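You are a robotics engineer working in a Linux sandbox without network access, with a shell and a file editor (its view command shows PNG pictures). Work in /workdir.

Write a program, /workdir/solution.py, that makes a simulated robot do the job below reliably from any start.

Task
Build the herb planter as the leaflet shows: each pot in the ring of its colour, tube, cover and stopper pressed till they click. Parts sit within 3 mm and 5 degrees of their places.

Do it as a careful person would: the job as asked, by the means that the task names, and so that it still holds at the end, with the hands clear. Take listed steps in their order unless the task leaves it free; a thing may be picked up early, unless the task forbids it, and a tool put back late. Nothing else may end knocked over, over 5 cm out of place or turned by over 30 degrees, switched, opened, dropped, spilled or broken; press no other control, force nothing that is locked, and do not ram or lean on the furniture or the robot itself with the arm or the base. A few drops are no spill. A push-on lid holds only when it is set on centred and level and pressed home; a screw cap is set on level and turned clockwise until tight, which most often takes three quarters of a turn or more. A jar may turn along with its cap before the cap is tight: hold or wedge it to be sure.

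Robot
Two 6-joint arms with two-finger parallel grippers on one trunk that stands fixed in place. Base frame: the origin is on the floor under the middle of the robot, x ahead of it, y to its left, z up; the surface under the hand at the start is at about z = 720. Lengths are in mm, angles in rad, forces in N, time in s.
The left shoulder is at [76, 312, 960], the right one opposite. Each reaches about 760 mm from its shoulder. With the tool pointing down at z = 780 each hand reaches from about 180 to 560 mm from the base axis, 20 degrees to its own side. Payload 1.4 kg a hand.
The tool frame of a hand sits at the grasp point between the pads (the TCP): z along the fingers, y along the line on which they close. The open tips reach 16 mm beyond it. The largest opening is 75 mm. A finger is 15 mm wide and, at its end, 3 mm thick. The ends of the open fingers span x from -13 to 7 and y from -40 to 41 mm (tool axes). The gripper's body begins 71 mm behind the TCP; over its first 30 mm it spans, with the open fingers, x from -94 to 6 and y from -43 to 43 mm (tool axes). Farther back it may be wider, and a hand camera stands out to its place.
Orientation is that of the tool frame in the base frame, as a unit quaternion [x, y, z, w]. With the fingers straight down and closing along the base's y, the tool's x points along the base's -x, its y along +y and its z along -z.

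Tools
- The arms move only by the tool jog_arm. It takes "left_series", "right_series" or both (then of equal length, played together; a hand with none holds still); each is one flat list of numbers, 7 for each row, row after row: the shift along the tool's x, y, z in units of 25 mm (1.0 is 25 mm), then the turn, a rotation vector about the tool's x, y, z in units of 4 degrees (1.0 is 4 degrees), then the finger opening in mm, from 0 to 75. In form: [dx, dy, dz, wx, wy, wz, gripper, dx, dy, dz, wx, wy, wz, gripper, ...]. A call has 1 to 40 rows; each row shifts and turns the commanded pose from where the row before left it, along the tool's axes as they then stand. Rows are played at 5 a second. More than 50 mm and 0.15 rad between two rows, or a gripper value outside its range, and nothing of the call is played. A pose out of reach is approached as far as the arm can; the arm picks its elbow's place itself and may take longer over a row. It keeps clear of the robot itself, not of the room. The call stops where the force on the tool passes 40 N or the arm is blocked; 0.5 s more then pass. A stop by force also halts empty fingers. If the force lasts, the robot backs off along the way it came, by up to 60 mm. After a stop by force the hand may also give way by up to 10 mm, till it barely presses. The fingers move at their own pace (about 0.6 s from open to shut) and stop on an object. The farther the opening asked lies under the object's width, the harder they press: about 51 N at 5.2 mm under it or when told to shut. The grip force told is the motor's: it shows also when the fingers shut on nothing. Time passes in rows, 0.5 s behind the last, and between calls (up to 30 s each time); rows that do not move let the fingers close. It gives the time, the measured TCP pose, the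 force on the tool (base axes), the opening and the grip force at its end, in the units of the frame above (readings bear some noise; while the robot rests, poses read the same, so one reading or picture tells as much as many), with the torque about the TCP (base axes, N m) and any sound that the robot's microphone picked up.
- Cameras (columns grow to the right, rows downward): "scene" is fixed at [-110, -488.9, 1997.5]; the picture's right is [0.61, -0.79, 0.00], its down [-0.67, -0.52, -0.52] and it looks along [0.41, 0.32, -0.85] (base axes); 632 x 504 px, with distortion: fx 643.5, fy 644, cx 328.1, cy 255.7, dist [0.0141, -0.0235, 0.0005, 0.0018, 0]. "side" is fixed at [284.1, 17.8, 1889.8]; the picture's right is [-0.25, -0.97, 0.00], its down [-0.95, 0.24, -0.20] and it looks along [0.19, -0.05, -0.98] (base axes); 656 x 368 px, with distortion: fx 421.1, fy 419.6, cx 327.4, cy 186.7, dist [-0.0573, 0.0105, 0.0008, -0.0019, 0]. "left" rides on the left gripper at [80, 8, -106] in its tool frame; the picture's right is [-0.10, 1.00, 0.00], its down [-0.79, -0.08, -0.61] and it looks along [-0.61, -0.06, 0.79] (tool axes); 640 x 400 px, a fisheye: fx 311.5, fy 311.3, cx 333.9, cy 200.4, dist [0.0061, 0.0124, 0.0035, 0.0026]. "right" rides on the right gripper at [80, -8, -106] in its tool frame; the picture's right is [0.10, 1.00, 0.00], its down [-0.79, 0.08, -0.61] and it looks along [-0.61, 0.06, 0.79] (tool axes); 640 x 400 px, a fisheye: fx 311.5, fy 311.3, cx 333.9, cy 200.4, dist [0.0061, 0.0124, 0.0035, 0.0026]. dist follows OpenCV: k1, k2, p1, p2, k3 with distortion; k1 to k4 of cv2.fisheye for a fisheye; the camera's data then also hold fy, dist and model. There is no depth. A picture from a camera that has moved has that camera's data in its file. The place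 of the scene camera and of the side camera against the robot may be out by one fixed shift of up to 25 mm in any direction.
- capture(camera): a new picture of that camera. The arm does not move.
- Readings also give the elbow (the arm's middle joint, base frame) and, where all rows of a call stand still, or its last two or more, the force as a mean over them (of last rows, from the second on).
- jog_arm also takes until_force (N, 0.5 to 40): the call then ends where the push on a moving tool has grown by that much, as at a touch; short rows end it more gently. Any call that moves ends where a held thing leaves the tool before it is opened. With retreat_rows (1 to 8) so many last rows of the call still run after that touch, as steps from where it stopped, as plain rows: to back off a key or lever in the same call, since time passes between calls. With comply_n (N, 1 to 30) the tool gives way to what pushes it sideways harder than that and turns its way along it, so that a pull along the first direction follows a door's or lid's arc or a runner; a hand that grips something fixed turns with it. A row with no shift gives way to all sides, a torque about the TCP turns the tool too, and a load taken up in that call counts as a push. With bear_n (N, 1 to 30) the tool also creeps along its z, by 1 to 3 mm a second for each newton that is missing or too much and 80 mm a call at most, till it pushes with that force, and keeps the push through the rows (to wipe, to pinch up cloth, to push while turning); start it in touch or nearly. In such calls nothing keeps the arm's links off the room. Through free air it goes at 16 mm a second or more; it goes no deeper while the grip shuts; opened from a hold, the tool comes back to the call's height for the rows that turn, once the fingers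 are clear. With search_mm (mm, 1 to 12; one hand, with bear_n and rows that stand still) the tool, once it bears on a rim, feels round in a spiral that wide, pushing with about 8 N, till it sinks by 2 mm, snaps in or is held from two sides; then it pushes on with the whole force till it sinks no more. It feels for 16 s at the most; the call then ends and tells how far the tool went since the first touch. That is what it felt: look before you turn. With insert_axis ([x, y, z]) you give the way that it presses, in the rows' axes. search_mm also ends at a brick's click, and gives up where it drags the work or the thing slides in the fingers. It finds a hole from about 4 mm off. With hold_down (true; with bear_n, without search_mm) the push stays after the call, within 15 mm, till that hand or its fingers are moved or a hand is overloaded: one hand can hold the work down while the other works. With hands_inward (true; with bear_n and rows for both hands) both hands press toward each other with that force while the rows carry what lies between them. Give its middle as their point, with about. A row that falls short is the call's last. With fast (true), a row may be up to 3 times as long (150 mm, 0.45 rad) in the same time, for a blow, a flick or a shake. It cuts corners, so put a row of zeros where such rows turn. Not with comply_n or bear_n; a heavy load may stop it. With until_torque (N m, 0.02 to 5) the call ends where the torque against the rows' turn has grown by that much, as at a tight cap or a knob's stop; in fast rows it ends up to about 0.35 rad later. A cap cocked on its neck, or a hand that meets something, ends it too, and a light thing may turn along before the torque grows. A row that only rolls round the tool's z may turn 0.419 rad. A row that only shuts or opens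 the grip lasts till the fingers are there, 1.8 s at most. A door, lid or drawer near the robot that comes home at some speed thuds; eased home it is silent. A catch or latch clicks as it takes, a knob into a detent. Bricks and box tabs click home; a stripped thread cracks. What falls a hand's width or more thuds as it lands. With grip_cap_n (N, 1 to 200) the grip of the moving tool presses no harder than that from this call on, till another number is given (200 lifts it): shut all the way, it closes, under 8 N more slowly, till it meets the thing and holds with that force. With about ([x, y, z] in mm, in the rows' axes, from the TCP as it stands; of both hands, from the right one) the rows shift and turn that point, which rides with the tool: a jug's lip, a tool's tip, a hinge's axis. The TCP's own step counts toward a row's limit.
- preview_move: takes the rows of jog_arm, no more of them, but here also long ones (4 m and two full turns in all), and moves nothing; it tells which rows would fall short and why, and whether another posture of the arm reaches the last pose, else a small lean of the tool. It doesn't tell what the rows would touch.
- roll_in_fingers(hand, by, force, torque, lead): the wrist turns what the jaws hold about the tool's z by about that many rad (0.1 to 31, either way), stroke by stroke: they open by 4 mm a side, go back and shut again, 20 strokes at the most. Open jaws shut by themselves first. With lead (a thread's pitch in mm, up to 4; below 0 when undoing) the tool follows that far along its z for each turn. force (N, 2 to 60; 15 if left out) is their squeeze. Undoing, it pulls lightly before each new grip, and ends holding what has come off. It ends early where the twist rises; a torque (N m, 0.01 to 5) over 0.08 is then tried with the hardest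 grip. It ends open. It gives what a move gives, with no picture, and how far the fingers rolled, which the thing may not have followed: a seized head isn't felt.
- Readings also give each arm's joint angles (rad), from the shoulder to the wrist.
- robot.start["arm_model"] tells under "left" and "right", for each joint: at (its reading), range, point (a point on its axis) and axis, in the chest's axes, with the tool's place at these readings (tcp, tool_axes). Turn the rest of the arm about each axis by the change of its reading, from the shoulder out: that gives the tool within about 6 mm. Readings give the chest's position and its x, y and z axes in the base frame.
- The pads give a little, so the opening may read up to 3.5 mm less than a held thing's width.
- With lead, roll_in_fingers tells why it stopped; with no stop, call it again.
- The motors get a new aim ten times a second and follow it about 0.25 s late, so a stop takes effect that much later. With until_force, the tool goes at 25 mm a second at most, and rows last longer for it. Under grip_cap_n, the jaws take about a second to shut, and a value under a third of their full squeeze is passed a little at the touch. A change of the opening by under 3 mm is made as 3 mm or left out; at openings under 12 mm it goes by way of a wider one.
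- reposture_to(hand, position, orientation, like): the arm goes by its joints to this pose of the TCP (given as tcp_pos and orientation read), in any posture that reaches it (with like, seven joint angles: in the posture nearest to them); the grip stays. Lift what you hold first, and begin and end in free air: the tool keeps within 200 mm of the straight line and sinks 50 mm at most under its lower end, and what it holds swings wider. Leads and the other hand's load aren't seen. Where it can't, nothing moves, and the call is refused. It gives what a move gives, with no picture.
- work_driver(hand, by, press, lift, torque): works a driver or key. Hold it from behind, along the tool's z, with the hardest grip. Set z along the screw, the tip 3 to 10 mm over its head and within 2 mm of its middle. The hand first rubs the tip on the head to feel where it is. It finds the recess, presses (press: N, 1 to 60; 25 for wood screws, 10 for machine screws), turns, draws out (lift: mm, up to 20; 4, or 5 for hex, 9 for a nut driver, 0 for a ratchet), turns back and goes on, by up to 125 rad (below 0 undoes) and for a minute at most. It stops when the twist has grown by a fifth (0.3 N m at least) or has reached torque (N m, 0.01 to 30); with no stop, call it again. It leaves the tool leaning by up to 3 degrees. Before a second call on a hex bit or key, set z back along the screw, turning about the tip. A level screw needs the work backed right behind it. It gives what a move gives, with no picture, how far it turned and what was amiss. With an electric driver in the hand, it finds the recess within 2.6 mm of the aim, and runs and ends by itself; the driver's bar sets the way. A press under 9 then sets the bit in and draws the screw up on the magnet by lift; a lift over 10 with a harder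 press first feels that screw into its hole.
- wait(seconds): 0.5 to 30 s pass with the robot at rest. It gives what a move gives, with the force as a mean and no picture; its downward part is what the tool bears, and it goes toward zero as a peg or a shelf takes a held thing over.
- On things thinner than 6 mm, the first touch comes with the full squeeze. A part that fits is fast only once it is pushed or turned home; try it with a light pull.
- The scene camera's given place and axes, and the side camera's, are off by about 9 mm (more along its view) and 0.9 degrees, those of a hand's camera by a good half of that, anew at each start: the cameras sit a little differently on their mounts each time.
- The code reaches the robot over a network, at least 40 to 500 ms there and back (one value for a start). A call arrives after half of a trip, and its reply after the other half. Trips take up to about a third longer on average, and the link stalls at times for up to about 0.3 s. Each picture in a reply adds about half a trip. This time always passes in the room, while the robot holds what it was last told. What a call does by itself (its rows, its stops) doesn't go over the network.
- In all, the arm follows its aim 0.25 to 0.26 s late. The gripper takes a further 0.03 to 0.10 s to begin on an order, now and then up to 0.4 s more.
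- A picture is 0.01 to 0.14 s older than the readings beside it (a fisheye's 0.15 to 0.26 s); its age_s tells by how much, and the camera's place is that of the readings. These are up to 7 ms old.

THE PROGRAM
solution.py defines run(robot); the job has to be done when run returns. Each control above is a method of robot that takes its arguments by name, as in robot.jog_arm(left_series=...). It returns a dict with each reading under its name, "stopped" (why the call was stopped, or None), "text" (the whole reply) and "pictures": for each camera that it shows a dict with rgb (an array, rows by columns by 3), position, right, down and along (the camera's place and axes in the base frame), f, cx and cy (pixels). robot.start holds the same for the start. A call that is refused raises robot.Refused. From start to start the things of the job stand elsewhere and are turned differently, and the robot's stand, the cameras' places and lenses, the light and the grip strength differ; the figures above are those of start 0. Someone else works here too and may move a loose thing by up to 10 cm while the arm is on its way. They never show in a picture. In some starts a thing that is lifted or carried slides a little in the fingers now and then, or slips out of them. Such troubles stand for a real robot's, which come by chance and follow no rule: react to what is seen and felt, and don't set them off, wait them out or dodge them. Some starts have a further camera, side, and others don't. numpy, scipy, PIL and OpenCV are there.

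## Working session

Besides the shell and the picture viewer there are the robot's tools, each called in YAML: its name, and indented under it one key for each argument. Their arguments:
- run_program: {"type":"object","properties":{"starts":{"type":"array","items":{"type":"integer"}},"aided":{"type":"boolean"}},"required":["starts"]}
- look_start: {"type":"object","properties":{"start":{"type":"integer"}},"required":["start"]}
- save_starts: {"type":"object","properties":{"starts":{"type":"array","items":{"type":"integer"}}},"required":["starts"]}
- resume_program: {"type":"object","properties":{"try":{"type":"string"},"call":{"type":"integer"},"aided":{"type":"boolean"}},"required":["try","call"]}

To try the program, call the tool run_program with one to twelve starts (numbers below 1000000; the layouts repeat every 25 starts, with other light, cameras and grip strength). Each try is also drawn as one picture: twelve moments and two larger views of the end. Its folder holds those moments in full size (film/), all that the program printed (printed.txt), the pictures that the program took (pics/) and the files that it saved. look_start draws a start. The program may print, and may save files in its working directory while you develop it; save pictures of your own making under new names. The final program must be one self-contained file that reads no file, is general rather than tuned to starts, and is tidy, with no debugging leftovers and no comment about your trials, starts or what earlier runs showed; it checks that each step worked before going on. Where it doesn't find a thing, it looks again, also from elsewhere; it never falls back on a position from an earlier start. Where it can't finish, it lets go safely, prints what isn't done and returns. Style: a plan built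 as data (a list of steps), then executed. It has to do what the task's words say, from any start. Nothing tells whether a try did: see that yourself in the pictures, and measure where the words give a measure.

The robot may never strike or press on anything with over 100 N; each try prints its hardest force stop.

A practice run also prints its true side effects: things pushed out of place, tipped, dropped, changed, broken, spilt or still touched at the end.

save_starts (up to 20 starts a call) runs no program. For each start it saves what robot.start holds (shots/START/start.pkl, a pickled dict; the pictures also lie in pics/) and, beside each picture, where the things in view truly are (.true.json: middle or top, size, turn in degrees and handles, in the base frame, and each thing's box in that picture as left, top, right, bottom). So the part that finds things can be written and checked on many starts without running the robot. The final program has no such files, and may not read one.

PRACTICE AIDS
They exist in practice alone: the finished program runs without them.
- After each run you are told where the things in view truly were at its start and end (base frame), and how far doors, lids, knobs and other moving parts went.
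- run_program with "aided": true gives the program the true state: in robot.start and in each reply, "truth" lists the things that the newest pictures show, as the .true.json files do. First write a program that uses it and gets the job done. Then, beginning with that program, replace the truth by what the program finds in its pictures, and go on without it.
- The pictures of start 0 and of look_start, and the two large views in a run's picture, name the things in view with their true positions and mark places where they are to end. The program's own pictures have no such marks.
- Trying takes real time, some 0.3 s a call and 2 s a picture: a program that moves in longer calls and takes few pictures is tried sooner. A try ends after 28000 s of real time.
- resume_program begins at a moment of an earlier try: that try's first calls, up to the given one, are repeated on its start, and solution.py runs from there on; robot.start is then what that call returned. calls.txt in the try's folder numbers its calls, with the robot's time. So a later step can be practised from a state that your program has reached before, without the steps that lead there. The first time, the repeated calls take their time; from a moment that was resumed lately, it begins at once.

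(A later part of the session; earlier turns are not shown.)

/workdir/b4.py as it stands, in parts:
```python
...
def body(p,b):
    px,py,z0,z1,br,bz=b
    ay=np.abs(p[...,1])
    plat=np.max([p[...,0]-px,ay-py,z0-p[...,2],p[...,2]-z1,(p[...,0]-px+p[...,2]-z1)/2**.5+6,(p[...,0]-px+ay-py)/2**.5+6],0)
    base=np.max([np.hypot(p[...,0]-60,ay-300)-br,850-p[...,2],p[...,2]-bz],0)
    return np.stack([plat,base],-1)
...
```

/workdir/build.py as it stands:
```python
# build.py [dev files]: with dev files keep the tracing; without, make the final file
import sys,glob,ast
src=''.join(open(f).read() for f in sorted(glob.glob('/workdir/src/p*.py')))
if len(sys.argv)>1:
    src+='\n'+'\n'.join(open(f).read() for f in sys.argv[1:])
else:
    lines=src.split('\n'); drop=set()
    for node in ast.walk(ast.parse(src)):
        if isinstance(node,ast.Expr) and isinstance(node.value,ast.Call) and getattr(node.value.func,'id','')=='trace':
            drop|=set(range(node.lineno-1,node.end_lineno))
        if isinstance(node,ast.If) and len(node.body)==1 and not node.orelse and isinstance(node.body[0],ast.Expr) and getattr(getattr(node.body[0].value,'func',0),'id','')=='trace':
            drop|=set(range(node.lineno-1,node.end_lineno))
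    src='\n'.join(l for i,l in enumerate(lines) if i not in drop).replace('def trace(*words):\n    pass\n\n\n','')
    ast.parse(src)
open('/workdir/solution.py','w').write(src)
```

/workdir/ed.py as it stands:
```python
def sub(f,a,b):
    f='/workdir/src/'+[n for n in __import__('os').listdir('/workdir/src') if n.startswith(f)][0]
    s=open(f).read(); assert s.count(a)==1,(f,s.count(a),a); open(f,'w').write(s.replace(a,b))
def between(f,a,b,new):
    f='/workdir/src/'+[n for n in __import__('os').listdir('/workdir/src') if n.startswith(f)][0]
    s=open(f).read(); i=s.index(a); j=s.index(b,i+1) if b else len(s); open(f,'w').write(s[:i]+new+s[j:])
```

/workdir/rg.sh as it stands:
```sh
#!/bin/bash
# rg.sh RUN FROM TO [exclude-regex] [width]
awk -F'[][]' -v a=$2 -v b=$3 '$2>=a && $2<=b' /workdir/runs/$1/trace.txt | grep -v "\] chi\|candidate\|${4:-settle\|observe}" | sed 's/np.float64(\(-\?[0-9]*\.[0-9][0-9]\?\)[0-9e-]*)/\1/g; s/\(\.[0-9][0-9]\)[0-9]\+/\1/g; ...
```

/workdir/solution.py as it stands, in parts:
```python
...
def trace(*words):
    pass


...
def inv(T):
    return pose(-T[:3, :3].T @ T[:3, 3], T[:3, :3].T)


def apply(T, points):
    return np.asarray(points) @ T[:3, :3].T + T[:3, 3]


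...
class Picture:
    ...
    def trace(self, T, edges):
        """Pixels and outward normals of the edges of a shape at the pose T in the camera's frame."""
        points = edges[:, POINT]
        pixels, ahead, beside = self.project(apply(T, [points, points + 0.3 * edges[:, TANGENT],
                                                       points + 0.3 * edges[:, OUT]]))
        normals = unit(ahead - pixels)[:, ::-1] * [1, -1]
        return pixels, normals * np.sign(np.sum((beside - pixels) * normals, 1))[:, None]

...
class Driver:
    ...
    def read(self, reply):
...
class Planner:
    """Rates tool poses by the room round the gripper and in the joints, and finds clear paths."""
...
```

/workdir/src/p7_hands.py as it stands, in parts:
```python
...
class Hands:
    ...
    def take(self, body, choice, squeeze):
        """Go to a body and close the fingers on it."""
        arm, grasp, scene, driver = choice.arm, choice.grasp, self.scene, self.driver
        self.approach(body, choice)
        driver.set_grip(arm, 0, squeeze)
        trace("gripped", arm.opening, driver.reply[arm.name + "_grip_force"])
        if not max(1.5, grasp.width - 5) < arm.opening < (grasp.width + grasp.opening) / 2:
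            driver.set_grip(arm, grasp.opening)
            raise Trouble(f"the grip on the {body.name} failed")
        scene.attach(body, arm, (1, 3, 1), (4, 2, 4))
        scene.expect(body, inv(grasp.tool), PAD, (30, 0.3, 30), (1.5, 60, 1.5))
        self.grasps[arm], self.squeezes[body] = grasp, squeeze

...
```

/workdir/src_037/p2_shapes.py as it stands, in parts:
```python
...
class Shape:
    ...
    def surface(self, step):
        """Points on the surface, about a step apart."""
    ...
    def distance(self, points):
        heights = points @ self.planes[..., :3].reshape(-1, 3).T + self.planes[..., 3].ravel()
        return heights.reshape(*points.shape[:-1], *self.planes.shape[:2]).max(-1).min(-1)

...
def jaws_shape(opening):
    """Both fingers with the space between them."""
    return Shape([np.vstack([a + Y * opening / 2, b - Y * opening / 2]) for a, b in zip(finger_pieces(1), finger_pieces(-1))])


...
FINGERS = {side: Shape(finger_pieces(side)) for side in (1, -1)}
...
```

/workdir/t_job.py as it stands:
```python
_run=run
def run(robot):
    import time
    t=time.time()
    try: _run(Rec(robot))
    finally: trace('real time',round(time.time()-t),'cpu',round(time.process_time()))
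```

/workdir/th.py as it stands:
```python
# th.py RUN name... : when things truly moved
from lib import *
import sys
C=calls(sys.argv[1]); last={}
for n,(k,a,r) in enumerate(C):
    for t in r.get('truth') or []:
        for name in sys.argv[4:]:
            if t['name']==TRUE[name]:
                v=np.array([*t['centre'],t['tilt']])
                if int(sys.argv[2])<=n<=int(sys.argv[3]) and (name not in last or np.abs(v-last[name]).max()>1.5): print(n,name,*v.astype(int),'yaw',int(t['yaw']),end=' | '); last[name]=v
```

```bash
cd /workdir && export OMP_NUM_THREADS=1 && bash rg.sh 038_start55 433 627 | grep -v option | cut -c1-150; python th.py 038_start55 433 640 cover
```

```text
[433] deck check [-1.7 -2.08 1. 0.62] 0
[433] DONE check that the deck lies flat
[442] fetch cover right 0.33 30 [ -0.98 0.06 -0.21 0.06 1. 0. 0.21 -0.01 -0.98 500.39 -404.23 753.36]
[458] descent [0.59 0.66 0.6 ]
[459] take miss cover [1.85 0.4 0.12] 22 room 3.5
[460] gripped 32.2 56.6
[463] in hand cover 0 [-0.52 1.7 2.19 0. 0.01 -0. ]
[467] in hand cover 0 [-0.49 1.72 2.22 0. 0.01 0. ]
[471] in hand cover 0 [-0.49 1.72 2.22 0. 0.01 0. ]
[489] search cover 1.21 [ -0.51 -0.86 0. 386.46 -251.59 746.04]
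[489] fetch cover right 0.11 18 [ 0.42 0.72 0.56 0.86 -0.51 -0. 0.28 0.48 -0.83 367.44 -284.03 755.67]
[507] descent [-0.49 0.5 1.14]
[508] take miss cover [-0.78 -0.18 1.23] 22 room 4.0
[509] gripped 32.0 56.5
[512] in hand cover 0.97 [ 1.53 -0.05 -0.07 -0. -0. 0. ]
[516] in hand cover 0.87 [ 2.23 -0.02 -0.07 -0. -0.01 -0. ]
[517] lookers 2
[520] in hand cover 0.91 [ 2.62 0.04 -0.25 -0. -0.01 0. ]
[532] in hand cover 0.94 [ 2.13 0.09 -0.3 -0. 0. -0. ]
[533] peck cover 0 bias 0.0 [-0.84 1.37 -0.68] 0.3 [-0.6, -1.9, 3.9]
[537] in hand cover 0.93 [ 1.39 0.05 -0.04 -0. 0.01 0. ]
[538] further [ 5.53 -0.06 1.32] [-1.4, 0.0, 3.6]
[546] in hand cover 0.96 [ 1.48 0.05 -0.06 -0. 0.01 -0. ]
[547] peck cover 1 bias -0.4 [-0.07 -0.92 -5.66] 0.8 [1.3, 0.2, 1.9]
[550] in hand cover 0.91 [ 1.48 0.06 0.05 -0. 0. 0. ]
[551] further [ 0.27 -8.7 0.91] [-3.1, -4.6, 1.1]
[553] home cover 0 [1.76 3.15 1.03] [-3.3, -3.8, 2.8]
[555] home cover 6 [0.54 0.19 0.66] [-0.1, -2.2, 9.7]
[557] home cover 6 [0.25 0.2 0.66] [-0.9, -0.7, 10.8]
[558] heard/stopped None stopped in row 9 (right hand): the arm was blocked; the commanded pose is now the measured one
[561] in hand cover 0.91 [1.35 0.09 0.04 0. 0. 0. ]
[562] before release cover [1.08 2.24 0.91]
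[568] released cover [0.41 1.97 0.75] T:cover [416.0, 108.0, 839.0] y-112 t0 T:tube [417.0, 109.0, 780.0] y-31 t0
[595] descent [-1.55 1.92 0.14]
[596] take miss cover [-2.14 1.47 0.61] 22 room 20.0
[607] descent [-1.06 2.02 -0.78]
[608] take miss cover [-2.05 1.19 -0.28] 22 room 20.0
[619] descent [-2.21 -1.28 0.1 ]
[620] take miss cover [-3.25 -1.66 0.02] 22 room 20.0
[622] heard/stopped snap None
[623] press cover 12 [-2.31 3.85 54.46] [1.0, 0.8, 17.7]
[626] DONE press the cover on
433 cover 509 -402 747 90 yaw -55 | 460 cover 494 -396 747 91 yaw -98 | 461 cover 490 -395 790 90 yaw -96 | 464 cover 251 -409 954 79 yaw -81 | 465 cover 248 -408 953 78 yaw -80 | 468 cover 384 -275 792 89 yaw -29 | 469 cover 390 -274 792 90 yaw -30 | 472 cover 390 -274 761 90 yaw -30 | 473 cover 390 -274 747 90 yaw -30 | 476 cover 382 -269 747 90 yaw 150 | 510 cover 382 -269 797 90 yaw 150 | 513 cover 413 99 868 2 yaw -110 | 514 cover 417 103 872 1 yaw -110 | 518 cover 419 106 871 1 yaw -110 | 522 cover 419 105 869 1 yaw -110 | 526 cover 418 108 870 0 yaw -110 | 528 cover 416 109 869 1 yaw -110 | 530 cover 415 110 847 0 yaw -110 | 534 cover 418 113 848 1 yaw -109 | 539 cover 417 111 863 1 yaw -109 | 540 cover 415 108 869 0 yaw -109 | 544 cover 416 108 842 0 yaw -109 | 548 cover 416 108 839 0 yaw -109 | 
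```

```bash
cd /workdir && export OMP_NUM_THREADS=1 && grep -n "def finger_pieces" -A12 src/p2_shapes.py; python - <<'E'
import re,glob,numpy as np
import solution as S
P=S.Planner(None,{'the robot\'s body':0})
def T(v):
    M=np.eye(4); M[:3]=np.reshape(v,(4,3)).T; U,_,V=np.linalg.svd(M[:3,:3]); M[:3,:3]=U@V; return M
out=[]
for f in sorted(glob.glob('runs/03*/trace.txt')):
    if int(f[5:8])<36: continue
    L=open(f).read()
    for m in re.finditer(r'\] meeting \S+ \[(.*?)\] \[(.*?)\](.*?)gripped (\S+)',L,re.S):
        if 'take miss cover' not in m[3]: continue
        a,b=T(np.array(m[1].split(),float)),T(np.array(m[2].split(),float))
        pts=np.vstack([s.surface(1.5)+S.Y*k*17 for k,s in S.FINGERS.items()])
        d=S.jaws_shape(60).distance(S.apply(S.inv(a)@b,pts)).min()
        miss=re.findall(r'take miss cover \[(.*?)\]',m[3])[-1]
        out.append((round(d,1),f[5:16],m[4],round(np.degrees(np.arccos(a[:3,2]@b[:3,2]))),round(np.degrees(np.arccos(min(1,abs(a[:3,1]@b[:3,1]))))),np.round(np.array(miss.split(),float),1)))
for o in sorted(out,key=lambda o:o[0]): print(*o)
E
```

```text
250:def finger_pieces(side):
251-    """One finger, with the middle of its pad at the origin and its back toward side * y."""
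252-    levels = [(16, -6, 5.2, 0, 2.7), (-13.5, -31, 7.3, 0.7, 6.4), (-43, -56, 8, 2.3, 18), (-57, -68, 8, 3, 18)]
253-    slabs = [box((x0, x1), (side * y0, side * y1), (z,)) for z, x0, x1, y0, y1 in levels]
254-    return [np.vstack(pair) for pair in zip(slabs, slabs[1:])]
255-
256-
257-def jaws_shape(opening):
258-    """Both fingers with the space between them."""
259-    return Shape([np.vstack([a + Y * opening / 2, b - Y * opening / 2]) for a, b in zip(finger_pieces(1), finger_pieces(-1))])
260-
261-
262-def open_fingers_shape(opening):
-1.4 036_start38 31.8 142 1 [ 1.2 -0.4 -1. ]
2.6 037_start46 32.0 117 1 [-0.4  0.7 -1.1]
2.8 038_start40 37.4 116 0 [-1.7 -0.3 -0.9]
3.2 038_start42 32.4 83 45 [ 0.8 -2.2  0.6]
3.4 038_start45 32.5 129 15 [-1.2  0.   0.7]
3.5 036_start27 32.5 114 16 [ 0.4 -0.2  0.2]
3.6 038_start39 32.4 123 15 [0.2 1.8 0.2]
3.7 037_start36 31.9 106 0 [1.4 1.7 1.5]
3.9 036_start33 31.7 92 60 [0.5 2.1 1.8]
4.1 038_start34 32.4 123 0 [ 0.8 -0.3  1.2]
4.2 038_start71 32.0 87 1 [ 0.2 -0.5 -0.3]
4.3 036_start5/ 32.4 88 74 [ 1.  -0.1  0.7]
4.5 038_start37 32.5 87 15 [ 1.2 -0.   0.4]
4.5 038_start41 32.0 87 0 [-1.4  0.7  0.5]
4.8 036_start33 32.3 92 60 [1.9 1.1 1.1]
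5.0 037_start32 32.4 82 44 [-0.1  0.7 -1. ]
5.6 036_start30 32.6 88 46 [-0.5 -0.5 -0.2]
5.6 037_start43 31.9 124 1 [0.3 0.8 0.8]
5.7 036_start52 31.8 125 0 [0.8 0.4 0.6]
6.2 037_start28 32.5 98 60 [0.7 1.4 0.8]
6.5 037_start47 31.8 96 30 [-1.2  1.   0.8]
6.6 037_start25 32.0 125 0 [-1.1 -2.4 -0.4]
8.2 038_start29 32.2 128 59 [-0.3 -1.5  1.4]
9.5 037_start30 32.6 101 76 [ 0.1 -2.   0.2]
```

```bash
cd /workdir && export OMP_NUM_THREADS=1 && python - <<'E'
from ed import *
sub('p7','''        if not max(1.5, grasp.width - 5) < arm.opening < (grasp.width + grasp.opening) / 2:
''','''        # From the other hand, a grip any wider than the body would be one on that hand's fingertips.
        widest = grasp.width if body.parent in self.arms else (grasp.width + grasp.opening) / 2
        if not max(1.5, grasp.width - 5) < arm.opening < widest:
''')
E
bash rg.sh 038_start34 880 976 | grep -v "option\|in hand" | cut -c1-170; python th.py 038_start34 700 976 "orange pot" "purple pot" "yellow pot"; echo; echo;  bash rg.sh 038_start39 77 307 | grep -v "option\|in hand\|dipped" | cut -c1-170;  python th.py 038_start39 77 307 planter
```

```text
[888] deck check [-0.36 -1.58 -0.8 -2.01] 0
[888] DONE check that the deck still lies flat
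[896] pot check orange [0.15 1.5 0.15]
[904] pot check purple [12.57 1.63 10.63]
[912] fetch purple pot right 0.68 18 [ -0.87 -0.48 -0.12 -0.49 0.86 0.11 0.06 0.15 -0.99 367.2 -152.43 818.16]
[926] descent [2.61 1.26 1.29]
[927] take miss purple pot [3.16 1.51 1.64] 22 room 1.0
[936] descent [-0.56 0.78 -0.48]
[937] take miss purple pot [ 0.85 1.65 -0.65] 22 room 1.0
[938] gripped 54.0 30.9
[948] lookers 1
[956] peck purple pot 0 bias 0.0 [-0.2 0.83 -4.37] 0.5 [0.1, 0.6, 1.3]
[959] further [ 1.18 -10.51 0.39] [-0.3, 0.2, 1.2]
[961] home purple pot 0 [ 1. 16.47 0.22] [-0.1, -0.5, 0.8]
[962] before release purple pot [ 0.19 16.47 0.57]
[967] released purple pot [0.16 1.39 0.2 ] T:purple pot [379.0, -141.0, 799.0] y27 t0 T:deck [394.0, -121.0, 803.0] y-90 t0
[975] pot check yellow [0.6 1.19 0.08]
[975] DONE check that the pots still sit
[976] DONE take the hands away
[976] real time 1856 cpu 125
700 orange pot 531 273 778 0 yaw 84 | 700 purple pot 503 146 777 0 yaw -168 | 700 yellow pot 612 101 776 0 yaw 153 | 733 orange pot 532 275 778 0 yaw 85 | 734 orange pot 526 275 819 2 yaw 85 | 737 orange pot 374 -74 869 1 yaw 68 | 738 orange pot 377 -78 868 1 yaw 68 | 741 orange pot 380 -74 857 1 yaw 68 | 744 orange pot 379 -75 859 1 yaw 68 | 746 orange pot 380 -75 838 2 yaw 68 | 747 orange pot 380 -74 836 1 yaw 68 | 750 orange pot 378 -72 831 0 yaw 68 | 753 orange pot 378 -75 817 0 yaw 68 | 757 orange pot 379 -74 800 0 yaw 68 | 787 purple pot 499 147 817 2 yaw -168 | 791 purple pot 376 -136 867 1 yaw 117 | 792 purple pot 379 -140 868 1 yaw 117 | 795 purple pot 374 -136 847 1 yaw 117 | 796 purple pot 375 -138 847 0 yaw 117 | 799 purple pot 377 -138 853 0 yaw 117 | 801 purple pot 376 -138 851 0 yaw 117 | 803 purple pot 379 -141 836 2 yaw 117 | 806 purple pot 378 -141 829 1 yaw 117 |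 809 purple pot 380 -142 819 1 yaw 117 | 811 purple pot 378 -140 813 1 yaw 117 | 815 purple pot 378 -140 799 0 yaw 118 | 854 yellow pot 607 103 812 2 yaw 154 | 857 yellow pot 369 -195 857 5 yaw 93 | 858 yellow pot 375 -205 862 2 yaw 93 | 861 yellow pot 375 -204 850 2 yaw 93 | 864 yellow pot 375 -203 852 2 yaw 93 | 866 yellow pot 378 -206 829 1 yaw 93 | 869 yellow pot 377 -205 824 1 yaw 93 | 872 yellow pot 378 -206 814 1 yaw 93 | 876 yellow pot 378 -207 798 0 yaw 93 | 939 purple pot 378 -141 847 0 yaw 117 | 942 purple pot 280 -417 940 8 yaw 68 | 943 purple pot 278 -417 940 8 yaw 68 | 945 purple pot 370 -146 866 3 yaw 26 | 946 purple pot 377 -143 866 1 yaw 26 | 949 purple pot 379 -143 861 1 yaw 26 | 952 purple pot 379 -142 859 0 yaw 26 | 954 purple pot 379 -140 835 0 yaw 26 | 957 purple pot 378 -141 829 0 yaw 27 | 960 purple pot 379 -141 814 0 yaw 27 | 964 purple pot 379 -141 799 0 yaw 27 | 

[77] DONE draw the planter near
[85] fetch deck right -0.86 18 [ -0.99 -0.1 0.12 -0.1 0.99 0.03 -0.12 0.02 -0.99 270.84 -408.94 749.9 ]
[100] descent [-0.42 1.01 -0.16]
[101] take miss deck [-0.88 1.87 -1.08] 22 room 3.2
[102] gripped 19.9 55.2
[123] fetch deck right 0.44 18 [ -0.74 0.63 0.21 0.65 0.76 0. -0.16 0.14 -0.98 384.66 -380.74 771.22]
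[136] take miss deck [ 0.46 -0.28 0.57] 0 room 13.8
[137] gripped 12.5 55.0
[145] lookers 2
[166] level [-6.85 -5.74 13.26 -5.89 -6.03 5.73 -6.88 -8.16 10.44 -5.92 -8.44 2.91] [4.1, -1.9, 13.8]
[183] level [ 7.74 -4.76 7.34 9.11 -4.91 1.92 7.67 -7.68 12.15 9.04 -7.83 6.72] [3.6, 0.1, 8.7]
[187] TROUBLE lay the deck into the planter the planter is not where it was 
[216] fetch deck right 0.04 18 [ -0.21 -0.78 -0.59 -0.97 0.25 0.01 0.14 0.57 -0.81 412.56 -353.84 766.68]
[232] descent [0.16 1.91 0.65]
[233] take miss deck [-0.04 1.38 0.15] 22 room 2.4
[234] gripped 12.5 55.4
[242] lookers 2
[263] level [-8.24 -6.07 12.64 -7.96 -6.25 6.52 -8.31 -7.06 6.94 -8.03 -7.24 0.82] [3.4, -1.6, 12.9]
[278] level [-0.14 -5.57 7.22 1.17 -5.6 4.95 -0.16 -8.56 9.2 1.15 -8.59 6.93] [1.9, -0.9, 15.2]
[295] level [-4.18 0.31 0.23 -3.62 0.31 -0.01 -4.19 -0.99 -0.91 -3.63 -1. -1.15] [-0.5, -1.9, 10.5]
[299] before release deck [4.5 1.84 0.99]
[307] released deck [1.88 1.07 0.67] T:deck [406.0, -42.0, 803.0] y-92 t0 T:planter [405.0, -41.0, 755.0] y-92 t0
[307] DONE lay the deck into the planter
77 planter 403 -42 755 0 yaw -92 | 272 planter 405 -41 755 0 yaw -92 | 
```

```bash
cd /workdir && export OMP_NUM_THREADS=1 && python build.py && python lint.py; python build.py rec.py t_job.py
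```

```text
(no output)
```

run_program:
  starts: [40,48,49,51,56,59,60,62,64,66]
  aided: true

```text
start 40: the program ran to its end; ended at 1227 s after 862 calls; force stops 0; side effects: none; picture: runs/039_start40/film.png
truly, at the start (base frame, mm): teal planter middle [538.0, -74.0, 755.0], turned -95.0 degrees; planter deck middle [327.0, -264.0, 751.0], turned -92.0 degrees; basil pot middle [445.0, 233.0, 778.0], turned -27.0 degrees; purple basil pot middle [458.0, 110.0, 777.0], turned 13.0 degrees; oregano pot middle [376.0, 123.0, 776.0], turned -57.0 degrees; level float middle [513.0, -419.0, 779.0], turned -91.0 degrees; gauge tube middle [571.0, -295.0, 744.0], turned 46.0 degrees; gauge cover middle [465.0, -438.0, 747.0], turned 19.0 degrees; filler stopper middle [535.0, 257.0, 741.0], turned -19.0 degrees; herb pot board middle [455.0, 240.0, 725.0], turned -90.0 degrees; planter parts board middle [433.0, -407.0, 734.0], turned -91.0 degrees; red towel middle [499.0, 502.0, 742.0], its own corners [[456.0, 397.0, 746.0], [588.0, 437.0, 723.0], [509.0, 464.0, 780.0], [400.0, 609.0, 723.0]], 19% lying open
truly, at the end (base frame, mm): teal planter middle [392.0, -82.0, 755.0], turned -91.0 degrees; planter deck middle [392.0, -83.0, 803.0], turned -91.0 degrees; basil pot middle [376.0, -35.0, 800.0], turned -123.0 degrees; purple basil pot middle [374.0, -101.0, 799.0], turned -13.0 degrees; oregano pot middle [373.0, -169.0, 798.0], turned -129.0 degrees; level float middle [416.0, 17.0, 790.0], turned -9.0 degrees; gauge tube middle [416.0, 17.0, 780.0], turned 118.0 degrees; gauge cover middle [416.0, 17.0, 838.0], turned 29.0 degrees; filler stopper middle [366.0, 18.0, 800.0], turned 163.0 degrees; planter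 parts board middle [434.0, -407.0, 734.0], turned -91.0 degrees; red towel middle [499.0, 502.0, 742.0], its own corners [[456.0, 397.0, 746.0], [588.0, 437.0, 723.0], [509.0, 464.0, 780.0], [400.0, 609.0, 723.0]], 19% lying open; herb pot board middle [455.0, 240.0, 725.0], turned -90.0 degrees
lay the deck into the planter: the deck has slid in the fingers
press the tube in: the tube is not before the fingers
press the tube in: the tube is not before the fingers
press the tube in: the tube is not before the fingers
press the tube in: the tube is not before the fingers
press the tube in: the tube is not before the fingers
The planter is built.

start 48: the program ran to its end; ended at 1158 s after 826 calls; force stops 0; side effects: none; picture: runs/039_start48/film.png
truly, at the start (base frame, mm): teal planter middle [540.0, -3.0, 755.0], turned -97.0 degrees; planter deck middle [381.0, -222.0, 751.0], turned -179.0 degrees; basil pot middle [367.0, 343.0, 778.0], turned 102.0 degrees; purple basil pot middle [561.0, 381.0, 777.0], turned -64.0 degrees; oregano pot middle [661.0, 322.0, 747.0], turned 89.0 degrees; level float middle [521.0, -311.0, 779.0], turned -91.0 degrees; gauge tube middle [456.0, -363.0, 745.0], turned 85.0 degrees; gauge cover middle [566.0, -250.0, 747.0], turned -5.0 degrees; filler stopper middle [494.0, 222.0, 741.0], turned -152.0 degrees; planter parts board middle [441.0, -300.0, 734.0], turned -91.0 degrees; red towel middle [499.0, 552.0, 742.0], its own corners [[456.0, 447.0, 746.0], [588.0, 487.0, 723.0], [509.0, 514.0, 780.0], [400.0, 659.0, 723.0]], 19% lying open; herb pot board middle [451.0, 283.0, 725.0], turned -89.0 degrees
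truly, at the end (base frame, mm): teal planter middle [395.0, -4.0, 755.0], turned -93.0 degrees; planter deck middle [396.0, -4.0, 803.0], turned -93.0 degrees; basil pot middle [382.0, 44.0, 800.0], turned -59.0 degrees; purple basil pot middle [379.0, -22.0, 799.0], turned -154.0 degrees; oregano pot middle [375.0, -89.0, 798.0], turned 3.0 degrees; level float middle [423.0, 95.0, 790.0], turned -18.0 degrees; gauge tube middle [423.0, 95.0, 780.0], turned 145.0 degrees; gauge cover middle [423.0, 95.0, 838.0], turned -96.0 degrees; filler stopper middle [373.0, 97.0, 800.0], turned 132.0 degrees; planter parts board middle [441.0, -300.0, 734.0], turned -91.0 degrees; herb pot board middle [451.0, 283.0, 725.0], turned -89.0 degrees; red towel middle [499.0, 552.0, 742.0], its own corners [[456.0, 447.0, 746.0], [588.0, 487.0, 723.0], [509.0, 514.0, 780.0], [400.0, 659.0, 723.0]], 19% lying open
press the cover on: the cover is not before the fingers
The planter is built.

start 49: the program ran to its end; ended at 1140 s after 832 calls; force stops 0; side effects: none; picture: runs/039_start49/film.png
truly, at the start (base frame, mm): teal planter middle [545.0, 1.0, 755.0], turned -84.0 degrees; planter deck middle [344.0, -239.0, 751.0], turned -88.0 degrees; basil pot middle [382.0, 165.0, 778.0], turned -116.0 degrees; purple basil pot middle [300.0, 197.0, 777.0], turned 13.0 degrees; oregano pot middle [591.0, 270.0, 776.0], turned -35.0 degrees; level float middle [525.0, -313.0, 779.0], turned -95.0 degrees; gauge tube middle [547.0, -372.0, 745.0], turned -131.0 degrees; gauge cover middle [580.0, -218.0, 747.0], turned 146.0 degrees; filler stopper middle [483.0, 274.0, 741.0], turned 6.0 degrees; herb pot board middle [457.0, 289.0, 725.0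], turned -91.0 degrees; planter parts board middle [446.0, -296.0, 734.0], turned -95.0 degrees; red towel middle [499.0, 552.0, 742.0], its own corners [[456.0, 447.0, 746.0], [588.0, 487.0, 723.0], [509.0, 514.0, 780.0], [400.0, 659.0, 723.0]], 19% lying open
truly, at the end (base frame, mm): teal planter middle [392.0, -9.0, 755.0], turned -88.0 degrees; planter deck middle [391.0, -9.0, 803.0], turned -88.0 degrees; basil pot middle [374.0, 39.0, 800.0], turned 57.0 degrees; purple basil pot middle [376.0, -29.0, 799.0], turned -60.0 degrees; oregano pot middle [378.0, -95.0, 798.0], turned -152.0 degrees; level float middle [410.0, 91.0, 790.0], turned -13.0 degrees; gauge tube middle [410.0, 92.0, 780.0], turned 165.0 degrees; gauge cover middle [410.0, 92.0, 838.0], turned -106.0 degrees; filler stopper middle [360.0, 90.0, 800.0], turned -53.0 degrees; planter parts board middle [446.0, -296.0, 734.0], turned -95.0 degrees; herb pot board middle [457.0, 289.0, 725.0], turned -91.0 degrees; red towel middle [499.0, 552.0, 742.0], its own corners [[456.0, 447.0, 746.0], [588.0, 487.0, 723.0], [509.0, 514.0, 780.0], [400.0, 659.0, 723.0]], 19% lying open
The planter is built.

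start 51: the program ran to its end; ended at 2184 s after 1154 calls; force stops 0; side effects: none; picture: runs/039_start51/film.png
truly, at the start (base frame, mm): teal planter middle [565.0, 50.0, 755.0], turned -90.0 degrees; planter deck middle [371.0, -239.0, 751.0], turned -88.0 degrees; basil pot middle [564.0, 235.0, 778.0], turned 58.0 degrees; purple basil pot middle [444.0, 236.0, 777.0], turned -131.0 degrees; oregano pot middle [319.0, 229.0, 776.0], turned 70.0 degrees; level float middle [532.0, -242.0, 779.0], turned -88.0 degrees; gauge tube middle [467.0, -208.0, 745.0], turned 160.0 degrees; gauge cover middle [493.0, -340.0, 747.0], turned -100.0 degrees; filler stopper middle [566.0, 305.0, 741.0], turned -83.0 degrees; herb pot board middle [457.0, 341.0, 725.0], turned -92.0 degrees; planter parts board middle [451.0, -236.0, 734.0], turned -88.0 degrees
truly, at the end (base frame, mm): teal planter middle [386.0, 35.0, 755.0], turned -89.0 degrees; planter deck middle [384.0, 32.0, 806.0], turned -86.0 degrees; basil pot middle [564.0, 235.0, 778.0], turned 58.0 degrees; purple basil pot middle [444.0, 236.0, 777.0], turned -131.0 degrees; oregano pot middle [319.0, 229.0, 776.0], turned 70.0 degrees; level float middle [532.0, -242.0, 779.0], turned -88.0 degrees; gauge tube middle [467.0, -208.0, 745.0], turned 160.0 degrees; gauge cover middle [496.0, -340.0, 747.0], turned -6.0 degrees; filler stopper middle [566.0, 305.0, 741.0], turned -83.0 degrees; herb pot board middle [457.0, 341.0, 725.0], turned -92.0 degrees; planter parts board middle [451.0, -236.0, 734.0], turned -88.0 degrees; red towel middle [499.0, 602.0, 742.0], its own corners [[456.0, 497.0, 746.0], [588.0, 537.0, 723.0], [509.0, 564.0, 780.0], [400.0, 709.0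, 723.0]], 19% lying open
lay the deck into the planter: the deck is not to be seen
lay the deck into the planter: the deck is not to be seen
lay the deck into the planter: the deck is not to be seen
lay the deck into the planter: the deck is not to be seen
lay the deck into the planter: the deck is not to be seen
lay the deck into the planter: the deck is not to be seen
lay the deck into the planter: the deck is not to be seen
lay the deck into the planter: the deck is not to be seen
lay the deck into the planter: the deck is not to be seen
lay the deck into the planter: the deck is not to be seen
Not done: lay the deck into the planter; press the stopper in; press the tube in; stand the float in the tube; check that the deck lies flat; press the cover on; check that the deck is still down; set the orange pot in its ring; set the purple pot in its ring; set the yellow pot in its ring; check that the deck still lies flat; check that the pots still sit

start 56: the program ran to its end; ended at 1197 s after 796 calls; force stops 0; side effects: none; picture: runs/039_start56/film.png
truly, at the start (base frame, mm): teal planter middle [519.0, -196.0, 755.0], turned -92.0 degrees; planter deck middle [365.0, -496.0, 751.0], turned -96.0 degrees; basil pot middle [310.0, 119.0, 778.0], turned 42.0 degrees; purple basil pot middle [558.0, 240.0, 777.0], turned 117.0 degrees; oregano pot middle [483.0, 37.0, 776.0], turned -73.0 degrees; level float middle [524.0, -522.0, 779.0], turned -96.0 degrees; gauge tube middle [578.0, -546.0, 745.0], turned 130.0 degrees; gauge cover middle [574.0, -426.0, 747.0], turned -85.0 degrees; filler stopper middle [416.0, 23.0, 741.0], turned -87.0 degrees; red towel middle [499.0, 402.0, 742.0], its own corners [[456.0, 297.0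, 746.0], [588.0, 337.0, 723.0], [509.0, 364.0, 780.0], [400.0, 510.0, 723.0]], 19% lying open; planter parts board middle [445.0, -504.0, 734.0], turned -96.0 degrees; herb pot board middle [448.0, 143.0, 725.0], turned -89.0 degrees
truly, at the end (base frame, mm): teal planter middle [399.0, -133.0, 755.0], turned -89.0 degrees; planter deck middle [398.0, -133.0, 803.0], turned -90.0 degrees; basil pot middle [382.0, -85.0, 800.0], turned 42.0 degrees; purple basil pot middle [382.0, -152.0, 799.0], turned 41.0 degrees; oregano pot middle [383.0, -219.0, 798.0], turned -134.0 degrees; level float middle [420.0, -33.0, 790.0], turned -30.0 degrees; gauge tube middle [420.0, -33.0, 780.0], turned 76.0 degrees; gauge cover middle [420.0, -33.0, 838.0], turned -150.0 degrees; filler stopper middle [370.0, -33.0, 800.0], turned -86.0 degrees; planter parts board middle [445.0, -504.0, 734.0], turned -96.0 degrees; red towel middle [499.0, 402.0, 742.0], its own corners [[456.0, 297.0, 746.0], [588.0, 337.0, 723.0], [509.0, 364.0, 780.0], [400.0, 510.0, 723.0]], 19% lying open; herb pot board middle [448.0, 143.0, 725.0], turned -89.0 degrees
The planter is built.

start 59: the program ran to its end; ended at 1180 s after 871 calls; force stops 0; side effects: none; picture: runs/039_start59/film.png
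truly, at the start (base frame, mm): teal planter middle [544.0, -113.0, 755.0], turned -96.0 degrees; planter deck middle [368.0, -457.0, 751.0], turned -119.0 degrees; basil pot middle [531.0, 273.0, 778.0], turned 84.0 degrees; purple basil pot middle [503.0, 146.0, 777.0], turned -168.0 degrees; oregano pot middle [612.0, 101.0, 776.0], turned 153.0 degrees; level float middle [511.0, -424.0, 779.0], turned -92.0 degrees; gauge tube middle [571.0, -411.0, 745.0], turned 99.0 degrees; gauge cover middle [578.0, -319.0, 747.0], turned -129.0 degrees; filler stopper middle [358.0, 57.0, 741.0], turned -159.0 degrees; red towel middle [499.0, 452.0, 742.0], its own corners [[456.0, 347.0, 746.0], [588.0, 387.0, 723.0], [509.0, 414.0, 780.0], [400.0, 559.0, 723.0]], 19% lying open; planter parts board middle [432.0, -411.0, 734.0], turned -92.0 degrees; herb pot board middle [469.0, 183.0, 725.0], turned -90.0 degrees; proofing box lid middle [525.0, 835.0, 739.0], turned -90.0 degrees
truly, at the end (base frame, mm): teal planter middle [391.0, -121.0, 755.0], turned -90.0 degrees; planter deck middle [391.0, -121.0, 803.0], turned -90.0 degrees; basil pot middle [374.0, -74.0, 800.0], turned 27.0 degrees; purple basil pot middle [374.0, -140.0, 799.0], turned 113.0 degrees; oregano pot middle [374.0, -207.0, 798.0], turned -119.0 degrees; level float middle [414.0, -21.0, 790.0], turned -7.0 degrees; gauge tube middle [413.0, -21.0, 780.0], turned 58.0 degrees; gauge cover middle [413.0, -21.0, 838.0], turned 106.0 degrees; filler stopper middle [363.0, -21.0, 800.0], turned 81.0 degrees; planter parts board middle [432.0, -411.0, 734.0], turned -92.0 degrees; red towel middle [499.0, 452.0, 742.0], its own corners [[456.0, 347.0, 746.0], [588.0, 387.0, 723.0], [509.0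, 414.0, 780.0], [400.0, 559.0, 723.0]], 19% lying open; herb pot board middle [469.0, 183.0, 725.0], turned -90.0 degrees
set the yellow pot in its ring: the left arm was stopped on its way
The planter is built.

start 60: the program ran to its end; ended at 1104 s after 751 calls; force stops 0; side effects: none; picture: runs/039_start60/film.png
truly, at the start (base frame, mm): teal planter middle [546.0, -49.0, 755.0], turned -83.0 degrees; planter deck middle [375.0, -388.0, 751.0], turned 81.0 degrees; basil pot middle [296.0, 216.0, 778.0], turned -118.0 degrees; purple basil pot middle [483.0, 165.0, 777.0], turned -28.0 degrees; oregano pot middle [384.0, 319.0, 776.0], turned 113.0 degrees; level float middle [528.0, -370.0, 779.0], turned -96.0 degrees; gauge tube middle [539.0, -420.0, 745.0], turned 73.0 degrees; gauge cover middle [477.0, -442.0, 747.0], turned 56.0 degrees; filler stopper middle [458.0, 296.0, 741.0], turned 148.0 degrees; herb pot board middle [438.0, 236.0, 725.0], turned -90.0 degrees; planter parts board middle [449.0, -352.0, 734.0], turned -96.0 degrees
truly, at the end (base frame, mm): teal planter middle [382.0, -40.0, 755.0], turned -91.0 degrees; planter deck middle [382.0, -40.0, 803.0], turned -91.0 degrees; basil pot middle [367.0, 8.0, 800.0], turned -106.0 degrees; purple basil pot middle [366.0, -58.0, 799.0], turned -130.0 degrees; oregano pot middle [365.0, -125.0, 798.0], turned -11.0 degrees; level float middle [406.0, 61.0, 790.0], turned -3.0 degrees; gauge tube middle [406.0, 60.0, 780.0], turned 134.0 degrees; gauge cover middle [406.0, 60.0, 838.0], turned -117.0 degrees; filler stopper middle [356.0, 61.0, 800.0], turned 162.0 degrees; planter parts board middle [449.0, -352.0, 734.0], turned -96.0 degrees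; red towel middle [499.0, 502.0, 742.0], its own corners [[456.0, 397.0, 746.0], [588.0, 437.0, 723.0], [509.0, 464.0, 780.0], [400.0, 609.0, 723.0]], 19% lying open; herb pot board middle [438.0, 236.0, 725.0], turned -90.0 degrees
stand the float in the tube: the right arm was stopped on its way
The planter is built.

start 62: the program ran to its end; ended at 974 s after 728 calls; force stops 0; side effects: none; picture: runs/039_start62/film.png
truly, at the start (base frame, mm): teal planter middle [546.0, -13.0, 755.0], turned -93.0 degrees; planter deck middle [363.0, -328.0, 751.0], turned -102.0 degrees; basil pot middle [528.0, 385.0, 778.0], turned -91.0 degrees; purple basil pot middle [348.0, 269.0, 777.0], turned 134.0 degrees; oregano pot middle [405.0, 161.0, 776.0], turned 46.0 degrees; level float middle [530.0, -315.0, 779.0], turned -93.0 degrees; gauge tube middle [490.0, -373.0, 745.0], turned -60.0 degrees; gauge cover middle [538.0, -207.0, 747.0], turned -10.0 degrees; filler stopper middle [366.0, 400.0, 741.0], turned -101.0 degrees; herb pot board middle [436.0, 291.0, 725.0], turned -91.0 degrees; planter parts board middle [451.0, -300.0, 734.0], turned -93.0 degrees; red towel middle [499.0, 552.0, 742.0], its own corners [[456.0, 447.0, 746.0], [588.0, 487.0, 723.0], [509.0, 514.0, 780.0], [400.0, 659.0, 723.0]], 19% lying open
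truly, at the end (base frame, mm): teal planter middle [388.0, -18.0, 755.0], turned -94.0 degrees; planter deck middle [388.0, -18.0, 803.0], turned -94.0 degrees; basil pot middle [376.0, 31.0, 800.0], turned -78.0 degrees; purple basil pot middle [370.0, -36.0, 799.0], turned 10.0 degrees; oregano pot middle [367.0, -103.0, 798.0], turned -5.0 degrees; level float middle [417.0, 80.0, 790.0], turned -40.0 degrees; gauge tube middle [417.0, 80.0, 780.0], turned 115.0 degrees; gauge cover middle [417.0, 80.0, 838.0], turned -110.0 degrees; filler stopper middle [367.0, 84.0, 800.0], turned -167.0 degrees; planter parts board middle [451.0, -300.0, 734.0], turned -93.0 degrees; herb pot board middle [436.0, 291.0, 725.0], turned -91.0 degrees; red towel middle [499.0, 552.0, 742.0], its own corners [[456.0, 447.0, 746.0], [588.0, 487.0, 723.0], [509.0, 514.0, 780.0], [400.0, 659.0, 723.0]], 19% lying open
The planter is built.

start 64: the program ran to its end; ended at 1268 s after 797 calls; force stops 0; side effects: none; picture: runs/039_start64/film.png
truly, at the start (base frame, mm): teal planter middle [515.0, -50.0, 755.0], turned -90.0 degrees; planter deck middle [263.0, -396.0, 750.0], turned 94.0 degrees; basil pot middle [470.0, 201.0, 778.0], turned 169.0 degrees; purple basil pot middle [331.0, 312.0, 777.0], turned 61.0 degrees; oregano pot middle [623.0, 328.0, 746.0], turned -98.0 degrees; level float middle [469.0, -343.0, 779.0], turned -86.0 degrees; gauge tube middle [508.0, -292.0, 745.0], turned 164.0 degrees; gauge cover middle [283.0, -231.0, 747.0], turned -38.0 degrees; filler stopper middle [344.0, 166.0, 741.0], turned 141.0 degrees; herb pot board middle [405.0, 240.0, 725.0], turned -90.0 degrees; planter parts board middle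 [388.0, -339.0, 734.0], turned -86.0 degrees; red towel middle [449.0, 502.0, 742.0], its own corners [[406.0, 397.0, 746.0], [538.0, 437.0, 723.0], [459.0, 464.0, 780.0], [350.0, 610.0, 723.0]], 19% lying open
truly, at the end (base frame, mm): teal planter middle [455.0, -29.0, 755.0], turned -91.0 degrees; planter deck middle [455.0, -29.0, 803.0], turned -91.0 degrees; basil pot middle [440.0, 19.0, 800.0], turned 168.0 degrees; purple basil pot middle [439.0, -47.0, 799.0], turned -76.0 degrees; oregano pot middle [438.0, -114.0, 798.0], turned -80.0 degrees; level float middle [478.0, 71.0, 790.0], turned 26.0 degrees; gauge tube middle [479.0, 71.0, 780.0], turned 134.0 degrees; gauge cover middle [479.0, 71.0, 838.0], turned 175.0 degrees; filler stopper middle [429.0, 72.0, 800.0], turned 81.0 degrees; planter parts board middle [388.0, -339.0, 734.0], turned -86.0 degrees; red towel middle [449.0, 502.0, 742.0], its own corners [[406.0, 397.0, 746.0], [538.0, 437.0, 723.0], [459.0, 464.0, 780.0], [350.0, 610.0, 723.0]], 19% lying open; herb pot board middle [405.0, 240.0, 725.0], turned -90.0 degrees
The planter is built.

start 66: the program ran to its end; ended at 1095 s after 812 calls; force stops 0; side effects: none; picture: runs/039_start66/film.png
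truly, at the start (base frame, mm): teal planter middle [541.0, -6.0, 755.0], turned -89.0 degrees; planter deck middle [360.0, -329.0, 751.0], turned 121.0 degrees; basil pot middle [525.0, 391.0, 778.0], turned 82.0 degrees; purple basil pot middle [596.0, 332.0, 777.0], turned 175.0 degrees; oregano pot middle [332.0, 289.0, 776.0], turned 53.0 degrees; level float middle [513.0, -311.0, 779.0], turned -93.0 degrees; gauge tube middle [554.0, -364.0, 745.0], turned -142.0 degrees; gauge cover middle [548.0, -251.0, 747.0], turned -32.0 degrees; filler stopper middle [453.0, 348.0, 741.0], turned 100.0 degrees; herb pot board middle [465.0, 291.0, 725.0], turned -91.0 degrees; planter parts board middle [433.0, -297.0, 734.0], turned -93.0 degrees; red towel middle [499.0, 552.0, 742.0], its own corners [[456.0, 447.0, 746.0], [588.0, 487.0, 723.0], [509.0, 514.0, 780.0], [400.0, 660.0, 723.0]], 19% lying open
truly, at the end (base frame, mm): teal planter middle [373.0, -15.0, 755.0], turned -87.0 degrees; planter deck middle [373.0, -16.0, 803.0], turned -88.0 degrees; basil pot middle [356.0, 31.0, 800.0], turned -6.0 degrees; purple basil pot middle [358.0, -36.0, 799.0], turned 73.0 degrees; oregano pot middle [361.0, -102.0, 798.0], turned -61.0 degrees; level float middle [392.0, 85.0, 790.0], turned 61.0 degrees; gauge tube middle [392.0, 85.0, 780.0], turned 3.0 degrees; gauge cover middle [392.0, 85.0, 838.0], turned 33.0 degrees; filler stopper middle [342.0, 83.0, 800.0], turned -166.0 degrees; planter parts board middle [433.0, -297.0, 734.0], turned -93.0 degrees; herb pot board middle [465.0, 291.0, 725.0], turned -91.0 degrees; red towel middle [499.0, 552.0, 742.0], its own corners [[456.0, 447.0, 746.0], [588.0, 487.0, 723.0], [509.0, 514.0, 780.0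], [400.0, 660.0, 723.0]], 19% lying open
lay the deck into the planter: the deck is not before the fingers
The planter is built.
```

```bash
cd /workdir && export OMP_NUM_THREADS=1 && python sm.py 039_start51 039_start40 039_start64 039_start48 | cut -c1-500; python th.py 039_start51 0 2000 planter deck | tail -c 900; echo; bash rg.sh 039_start51 100 330 "settle" 170 | grep -v "option\|dipped" | tail -60
```

```text
039_start51 find@42 | draw@103 | end@1154 fr !293:deck is not to be seen !389:deck is not to be seen !483:deck is not to be seen !579:deck is not to be seen !675:deck is not to be seen !770:deck is not to be seen !866:deck is not to be seen !962:deck is not to be seen !1057:deck is not to be seen !1153:deck is not to be seen p2 | time 1983 cpu 184
039_start40 find@42 | draw@115 | deck@252 !125:fingers fr p4 | stopper@325 fl p1 | tube@485 fr H !373:fingers H !383:fingers H !393:fingers H !403:fingers H !413:fingers H p1 | float@542 fr p1 | chk@550 | cover@665 fr H p1 | chk@674 | orange@730 fl p1 | purple@776 fl p1 | yellow@829 fr p1 | chk@837 | chk@861 | end@862 | time 1648 cpu 126
039_start64 find@42 | draw@74 | deck@222 fr fr p3 | stopper@292 fl p1 | tube@427 fr H noW p2 | float@488 fr p1 | chk@496 | cover@565 fr p1 | chk@574 | orange@630 fl p1 | purple@682 fl p2 | yellow@762 fl H p1 | chk@770 | chk@796 | end@797 | time 1629 cpu 128
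039_start48 find@42 | draw@85 | deck@150 fr p1 | stopper@223 fl noW p1 | tube@330 fr H p1 | float@407 fr p3 | chk@416 | cover@544 fr H !454:fingers fr <534 snap stopped in row 8 (right hand): the arm was bl> p1 | chk@553 | orange@612 fl p1 | purple@699 fl p2 | yellow@791 fl H p1 | chk@800 | chk@825 | end@826 | time 1507 cpu 118
0 planter 565 50 755 0 yaw -90 | 0 deck 371 -239 751 0 yaw -88 | 83 planter 386 35 755 0 yaw -89 | 137 deck 368 -239 798 0 yaw -88 | 140 deck 379 35 834 1 yaw -87 | 141 deck 377 35 834 2 yaw -88 | 145 deck 382 36 828 1 yaw -88 | 147 deck 382 36 826 1 yaw -88 | 150 deck 381 37 829 5 yaw -90 | 152 deck 379 38 827 5 yaw -90 | 156 deck 378 40 812 5 yaw -89 | 158 deck 383 39 816 7 yaw -90 | 159 deck 383 39 812 3 yaw -90 | 165 deck 382 34 825 1 yaw -91 | 169 deck 378 32 837 4 yaw -91 | 171 deck 378 31 834 4 yaw -90 | 177 deck 375 30 812 5 yaw -90 | 179 deck 380 31 812 8 yaw -90 | 180 deck 379 31 811 3 yaw -90 | 182 deck 378 30 811 0 yaw -90 | 191 deck 384 32 806 43 yaw -86 | 
[103] observe left {'planter': 0.62, 'deck': 0, 'orange pot': 0, 'purple pot': 0.89, 'tube': 0.94}
[103] DONE draw the planter near
[108] observe right {'deck': 0.9, 'planter': 0.72, 'cover': 1.0, 'tube': 0.94}
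[112] observe right {'deck': 0.87, 'float': 0.97, 'cover': 0.99, 'tube': 0.93}
[112] fetch deck right 1.19 18 [ 0.04 -0.98 -0.2 -1. -0.04 0. -0.01 0.2 -0.98 415.16 -269.27 769.79]
[116] observe right {'deck': 0.99, 'float': 0.84, 'cover': 1.0, 'tube': 0.9}
[119] observe right {'deck': 0.99, 'float': 0.84, 'cover': 1.0, 'tube': 0.92}
[129] observe right {'deck': 0.96, 'float': 0.81, 'cover': 1.0, 'tube': 0.89}
[129] take miss deck [ 0.09 -2.88 -2.81] 0 room 11.3
[135] observe right {'deck': 0.98, 'float': 0.8, 'cover': 1.0, 'tube': 0.8}
[135] take miss deck [-0.84 0.09 -0.11] 0 room 11.3
[136] gripped 12.6 52.3
[139] observe right {'deck': 0.97, 'float': 0.83, 'cover': 1.0, 'tube': 0.88}
[139] in hand deck 0.97 [-0.53 0.33 0.68 0. 0. 0. ]
[143] observe right {'planter': None, 'deck': 0.95, 'orange pot': 0.82}
[143] in hand deck 0.95 [-0.5 0.34 0.65 0. 0. 0. ]
[144] lookers 2
[148] observe right {'planter': None, 'deck': 0.95, 'orange pot': 1.0}
[148] in hand deck 0.95 [-0.56 0.37 0.56 0. 0. -0. ]
[149] observe left {'planter': 0.6, 'deck': 0.98, 'orange pot': 0.76, 'purple pot': 0.92, 'yellow pot': 1.0, 'stopper': 0.78}
[163] observe right {'planter': None, 'deck': 0.96}
[163] in hand deck 0.96 [-0.12 -0.02 2.03 -0.02 -0.01 0. ]
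[164] observe left {'planter': 0.63, 'deck': 0.95, 'orange pot': 0.73, 'purple pot': 0.91, 'yellow pot': 1.0, 'stopper': 0.88}
[164] level [-4.31 1.08 9.7 -3.46 0.96 4.82 -4.37 -1.12 5.05 -3.51 -1.24 0.17] [1.4, -0.6, 11.9]
[167] observe right {'planter': None, 'deck': 0.95, 'orange pot': 0.76}
[167] in hand deck 0.94 [-0.31 0.15 1.19 -0.01 -0.01 0. ]
[168] observe left {'planter': 0.59, 'deck': 0.92, 'orange pot': 0.74, 'purple pot': 0.9, 'yellow pot': 1.0, 'stopper': 0.72}
[184] observe right {'planter': None, 'deck': 0.96}
[184] in hand deck 0.95 [-0.21 0.19 1.15 -0.01 -0. 0. ]
[185] observe left {'planter': 0.6, 'deck': 0.96, 'orange pot': 0.74, 'purple pot': 0.94, 'yellow pot': 1.0, 'stopper': 0.89}
[185] level [ 4.67 -4.78 4.76 3.9 -4.79 5.05 4.66 -3. 5.6 3.89 -3.01 5.89] [2.7, 0.8, 11.1]
[188] observe right {'planter': None, 'deck': 0.96}
[188] in hand deck 0.96 [-0.14 0.15 1.17 -0.01 -0. 0. ]
[189] observe left {'planter': 0.63, 'deck': 0.99, 'orange pot': 0.76, 'purple pot': 0.95, 'yellow pot': 1.0, 'stopper': 0.84}
[189] before release deck [6.64 5.11 0.31]
[196] observe right {'planter': 0.55, 'deck': 0}
[197] observe left {'planter': 0.7, 'deck': 0, 'orange pot': 0.82, 'purple pot': 0.9, 'yellow pot': 1.0, 'stopper': 0.86}
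[197] released deck [7. 4.88 0.14] T:deck [384.0, 32.0, 806.0] y-86 t43 T:planter [386.0, 35.0, 755.0] y-89 t0
[202] observe left {'deck': 0, 'yellow pot': 0, 'float': 0.75, 'tube': 0.84}
[206] observe left {'deck': 0, 'orange pot': 0.64}
[210] observe left {'deck': 0, 'purple pot': 0.88, 'yellow pot': 0.94, 'float': 0.9, 'tube': 0.98}
[210] search deck 0 0
[230] search deck 0 0
[251] search deck 0 0
[272] search deck 0 0
[293] search deck 0 0
[293] TROUBLE lay the deck into the planter the deck is not to be seen 
[298] observe left {'deck': 0, 'planter': 0.57, 'purple pot': 0.92, 'yellow pot': 0.96, 'tube': 0.95}
[302] observe left {'deck': 0, 'orange pot': 0}
[306] observe left {'deck': 0, 'yellow pot': 0, 'float': 0.72, 'tube': 0.74}
[306] search deck 0 0
[326] search deck 0 0
```

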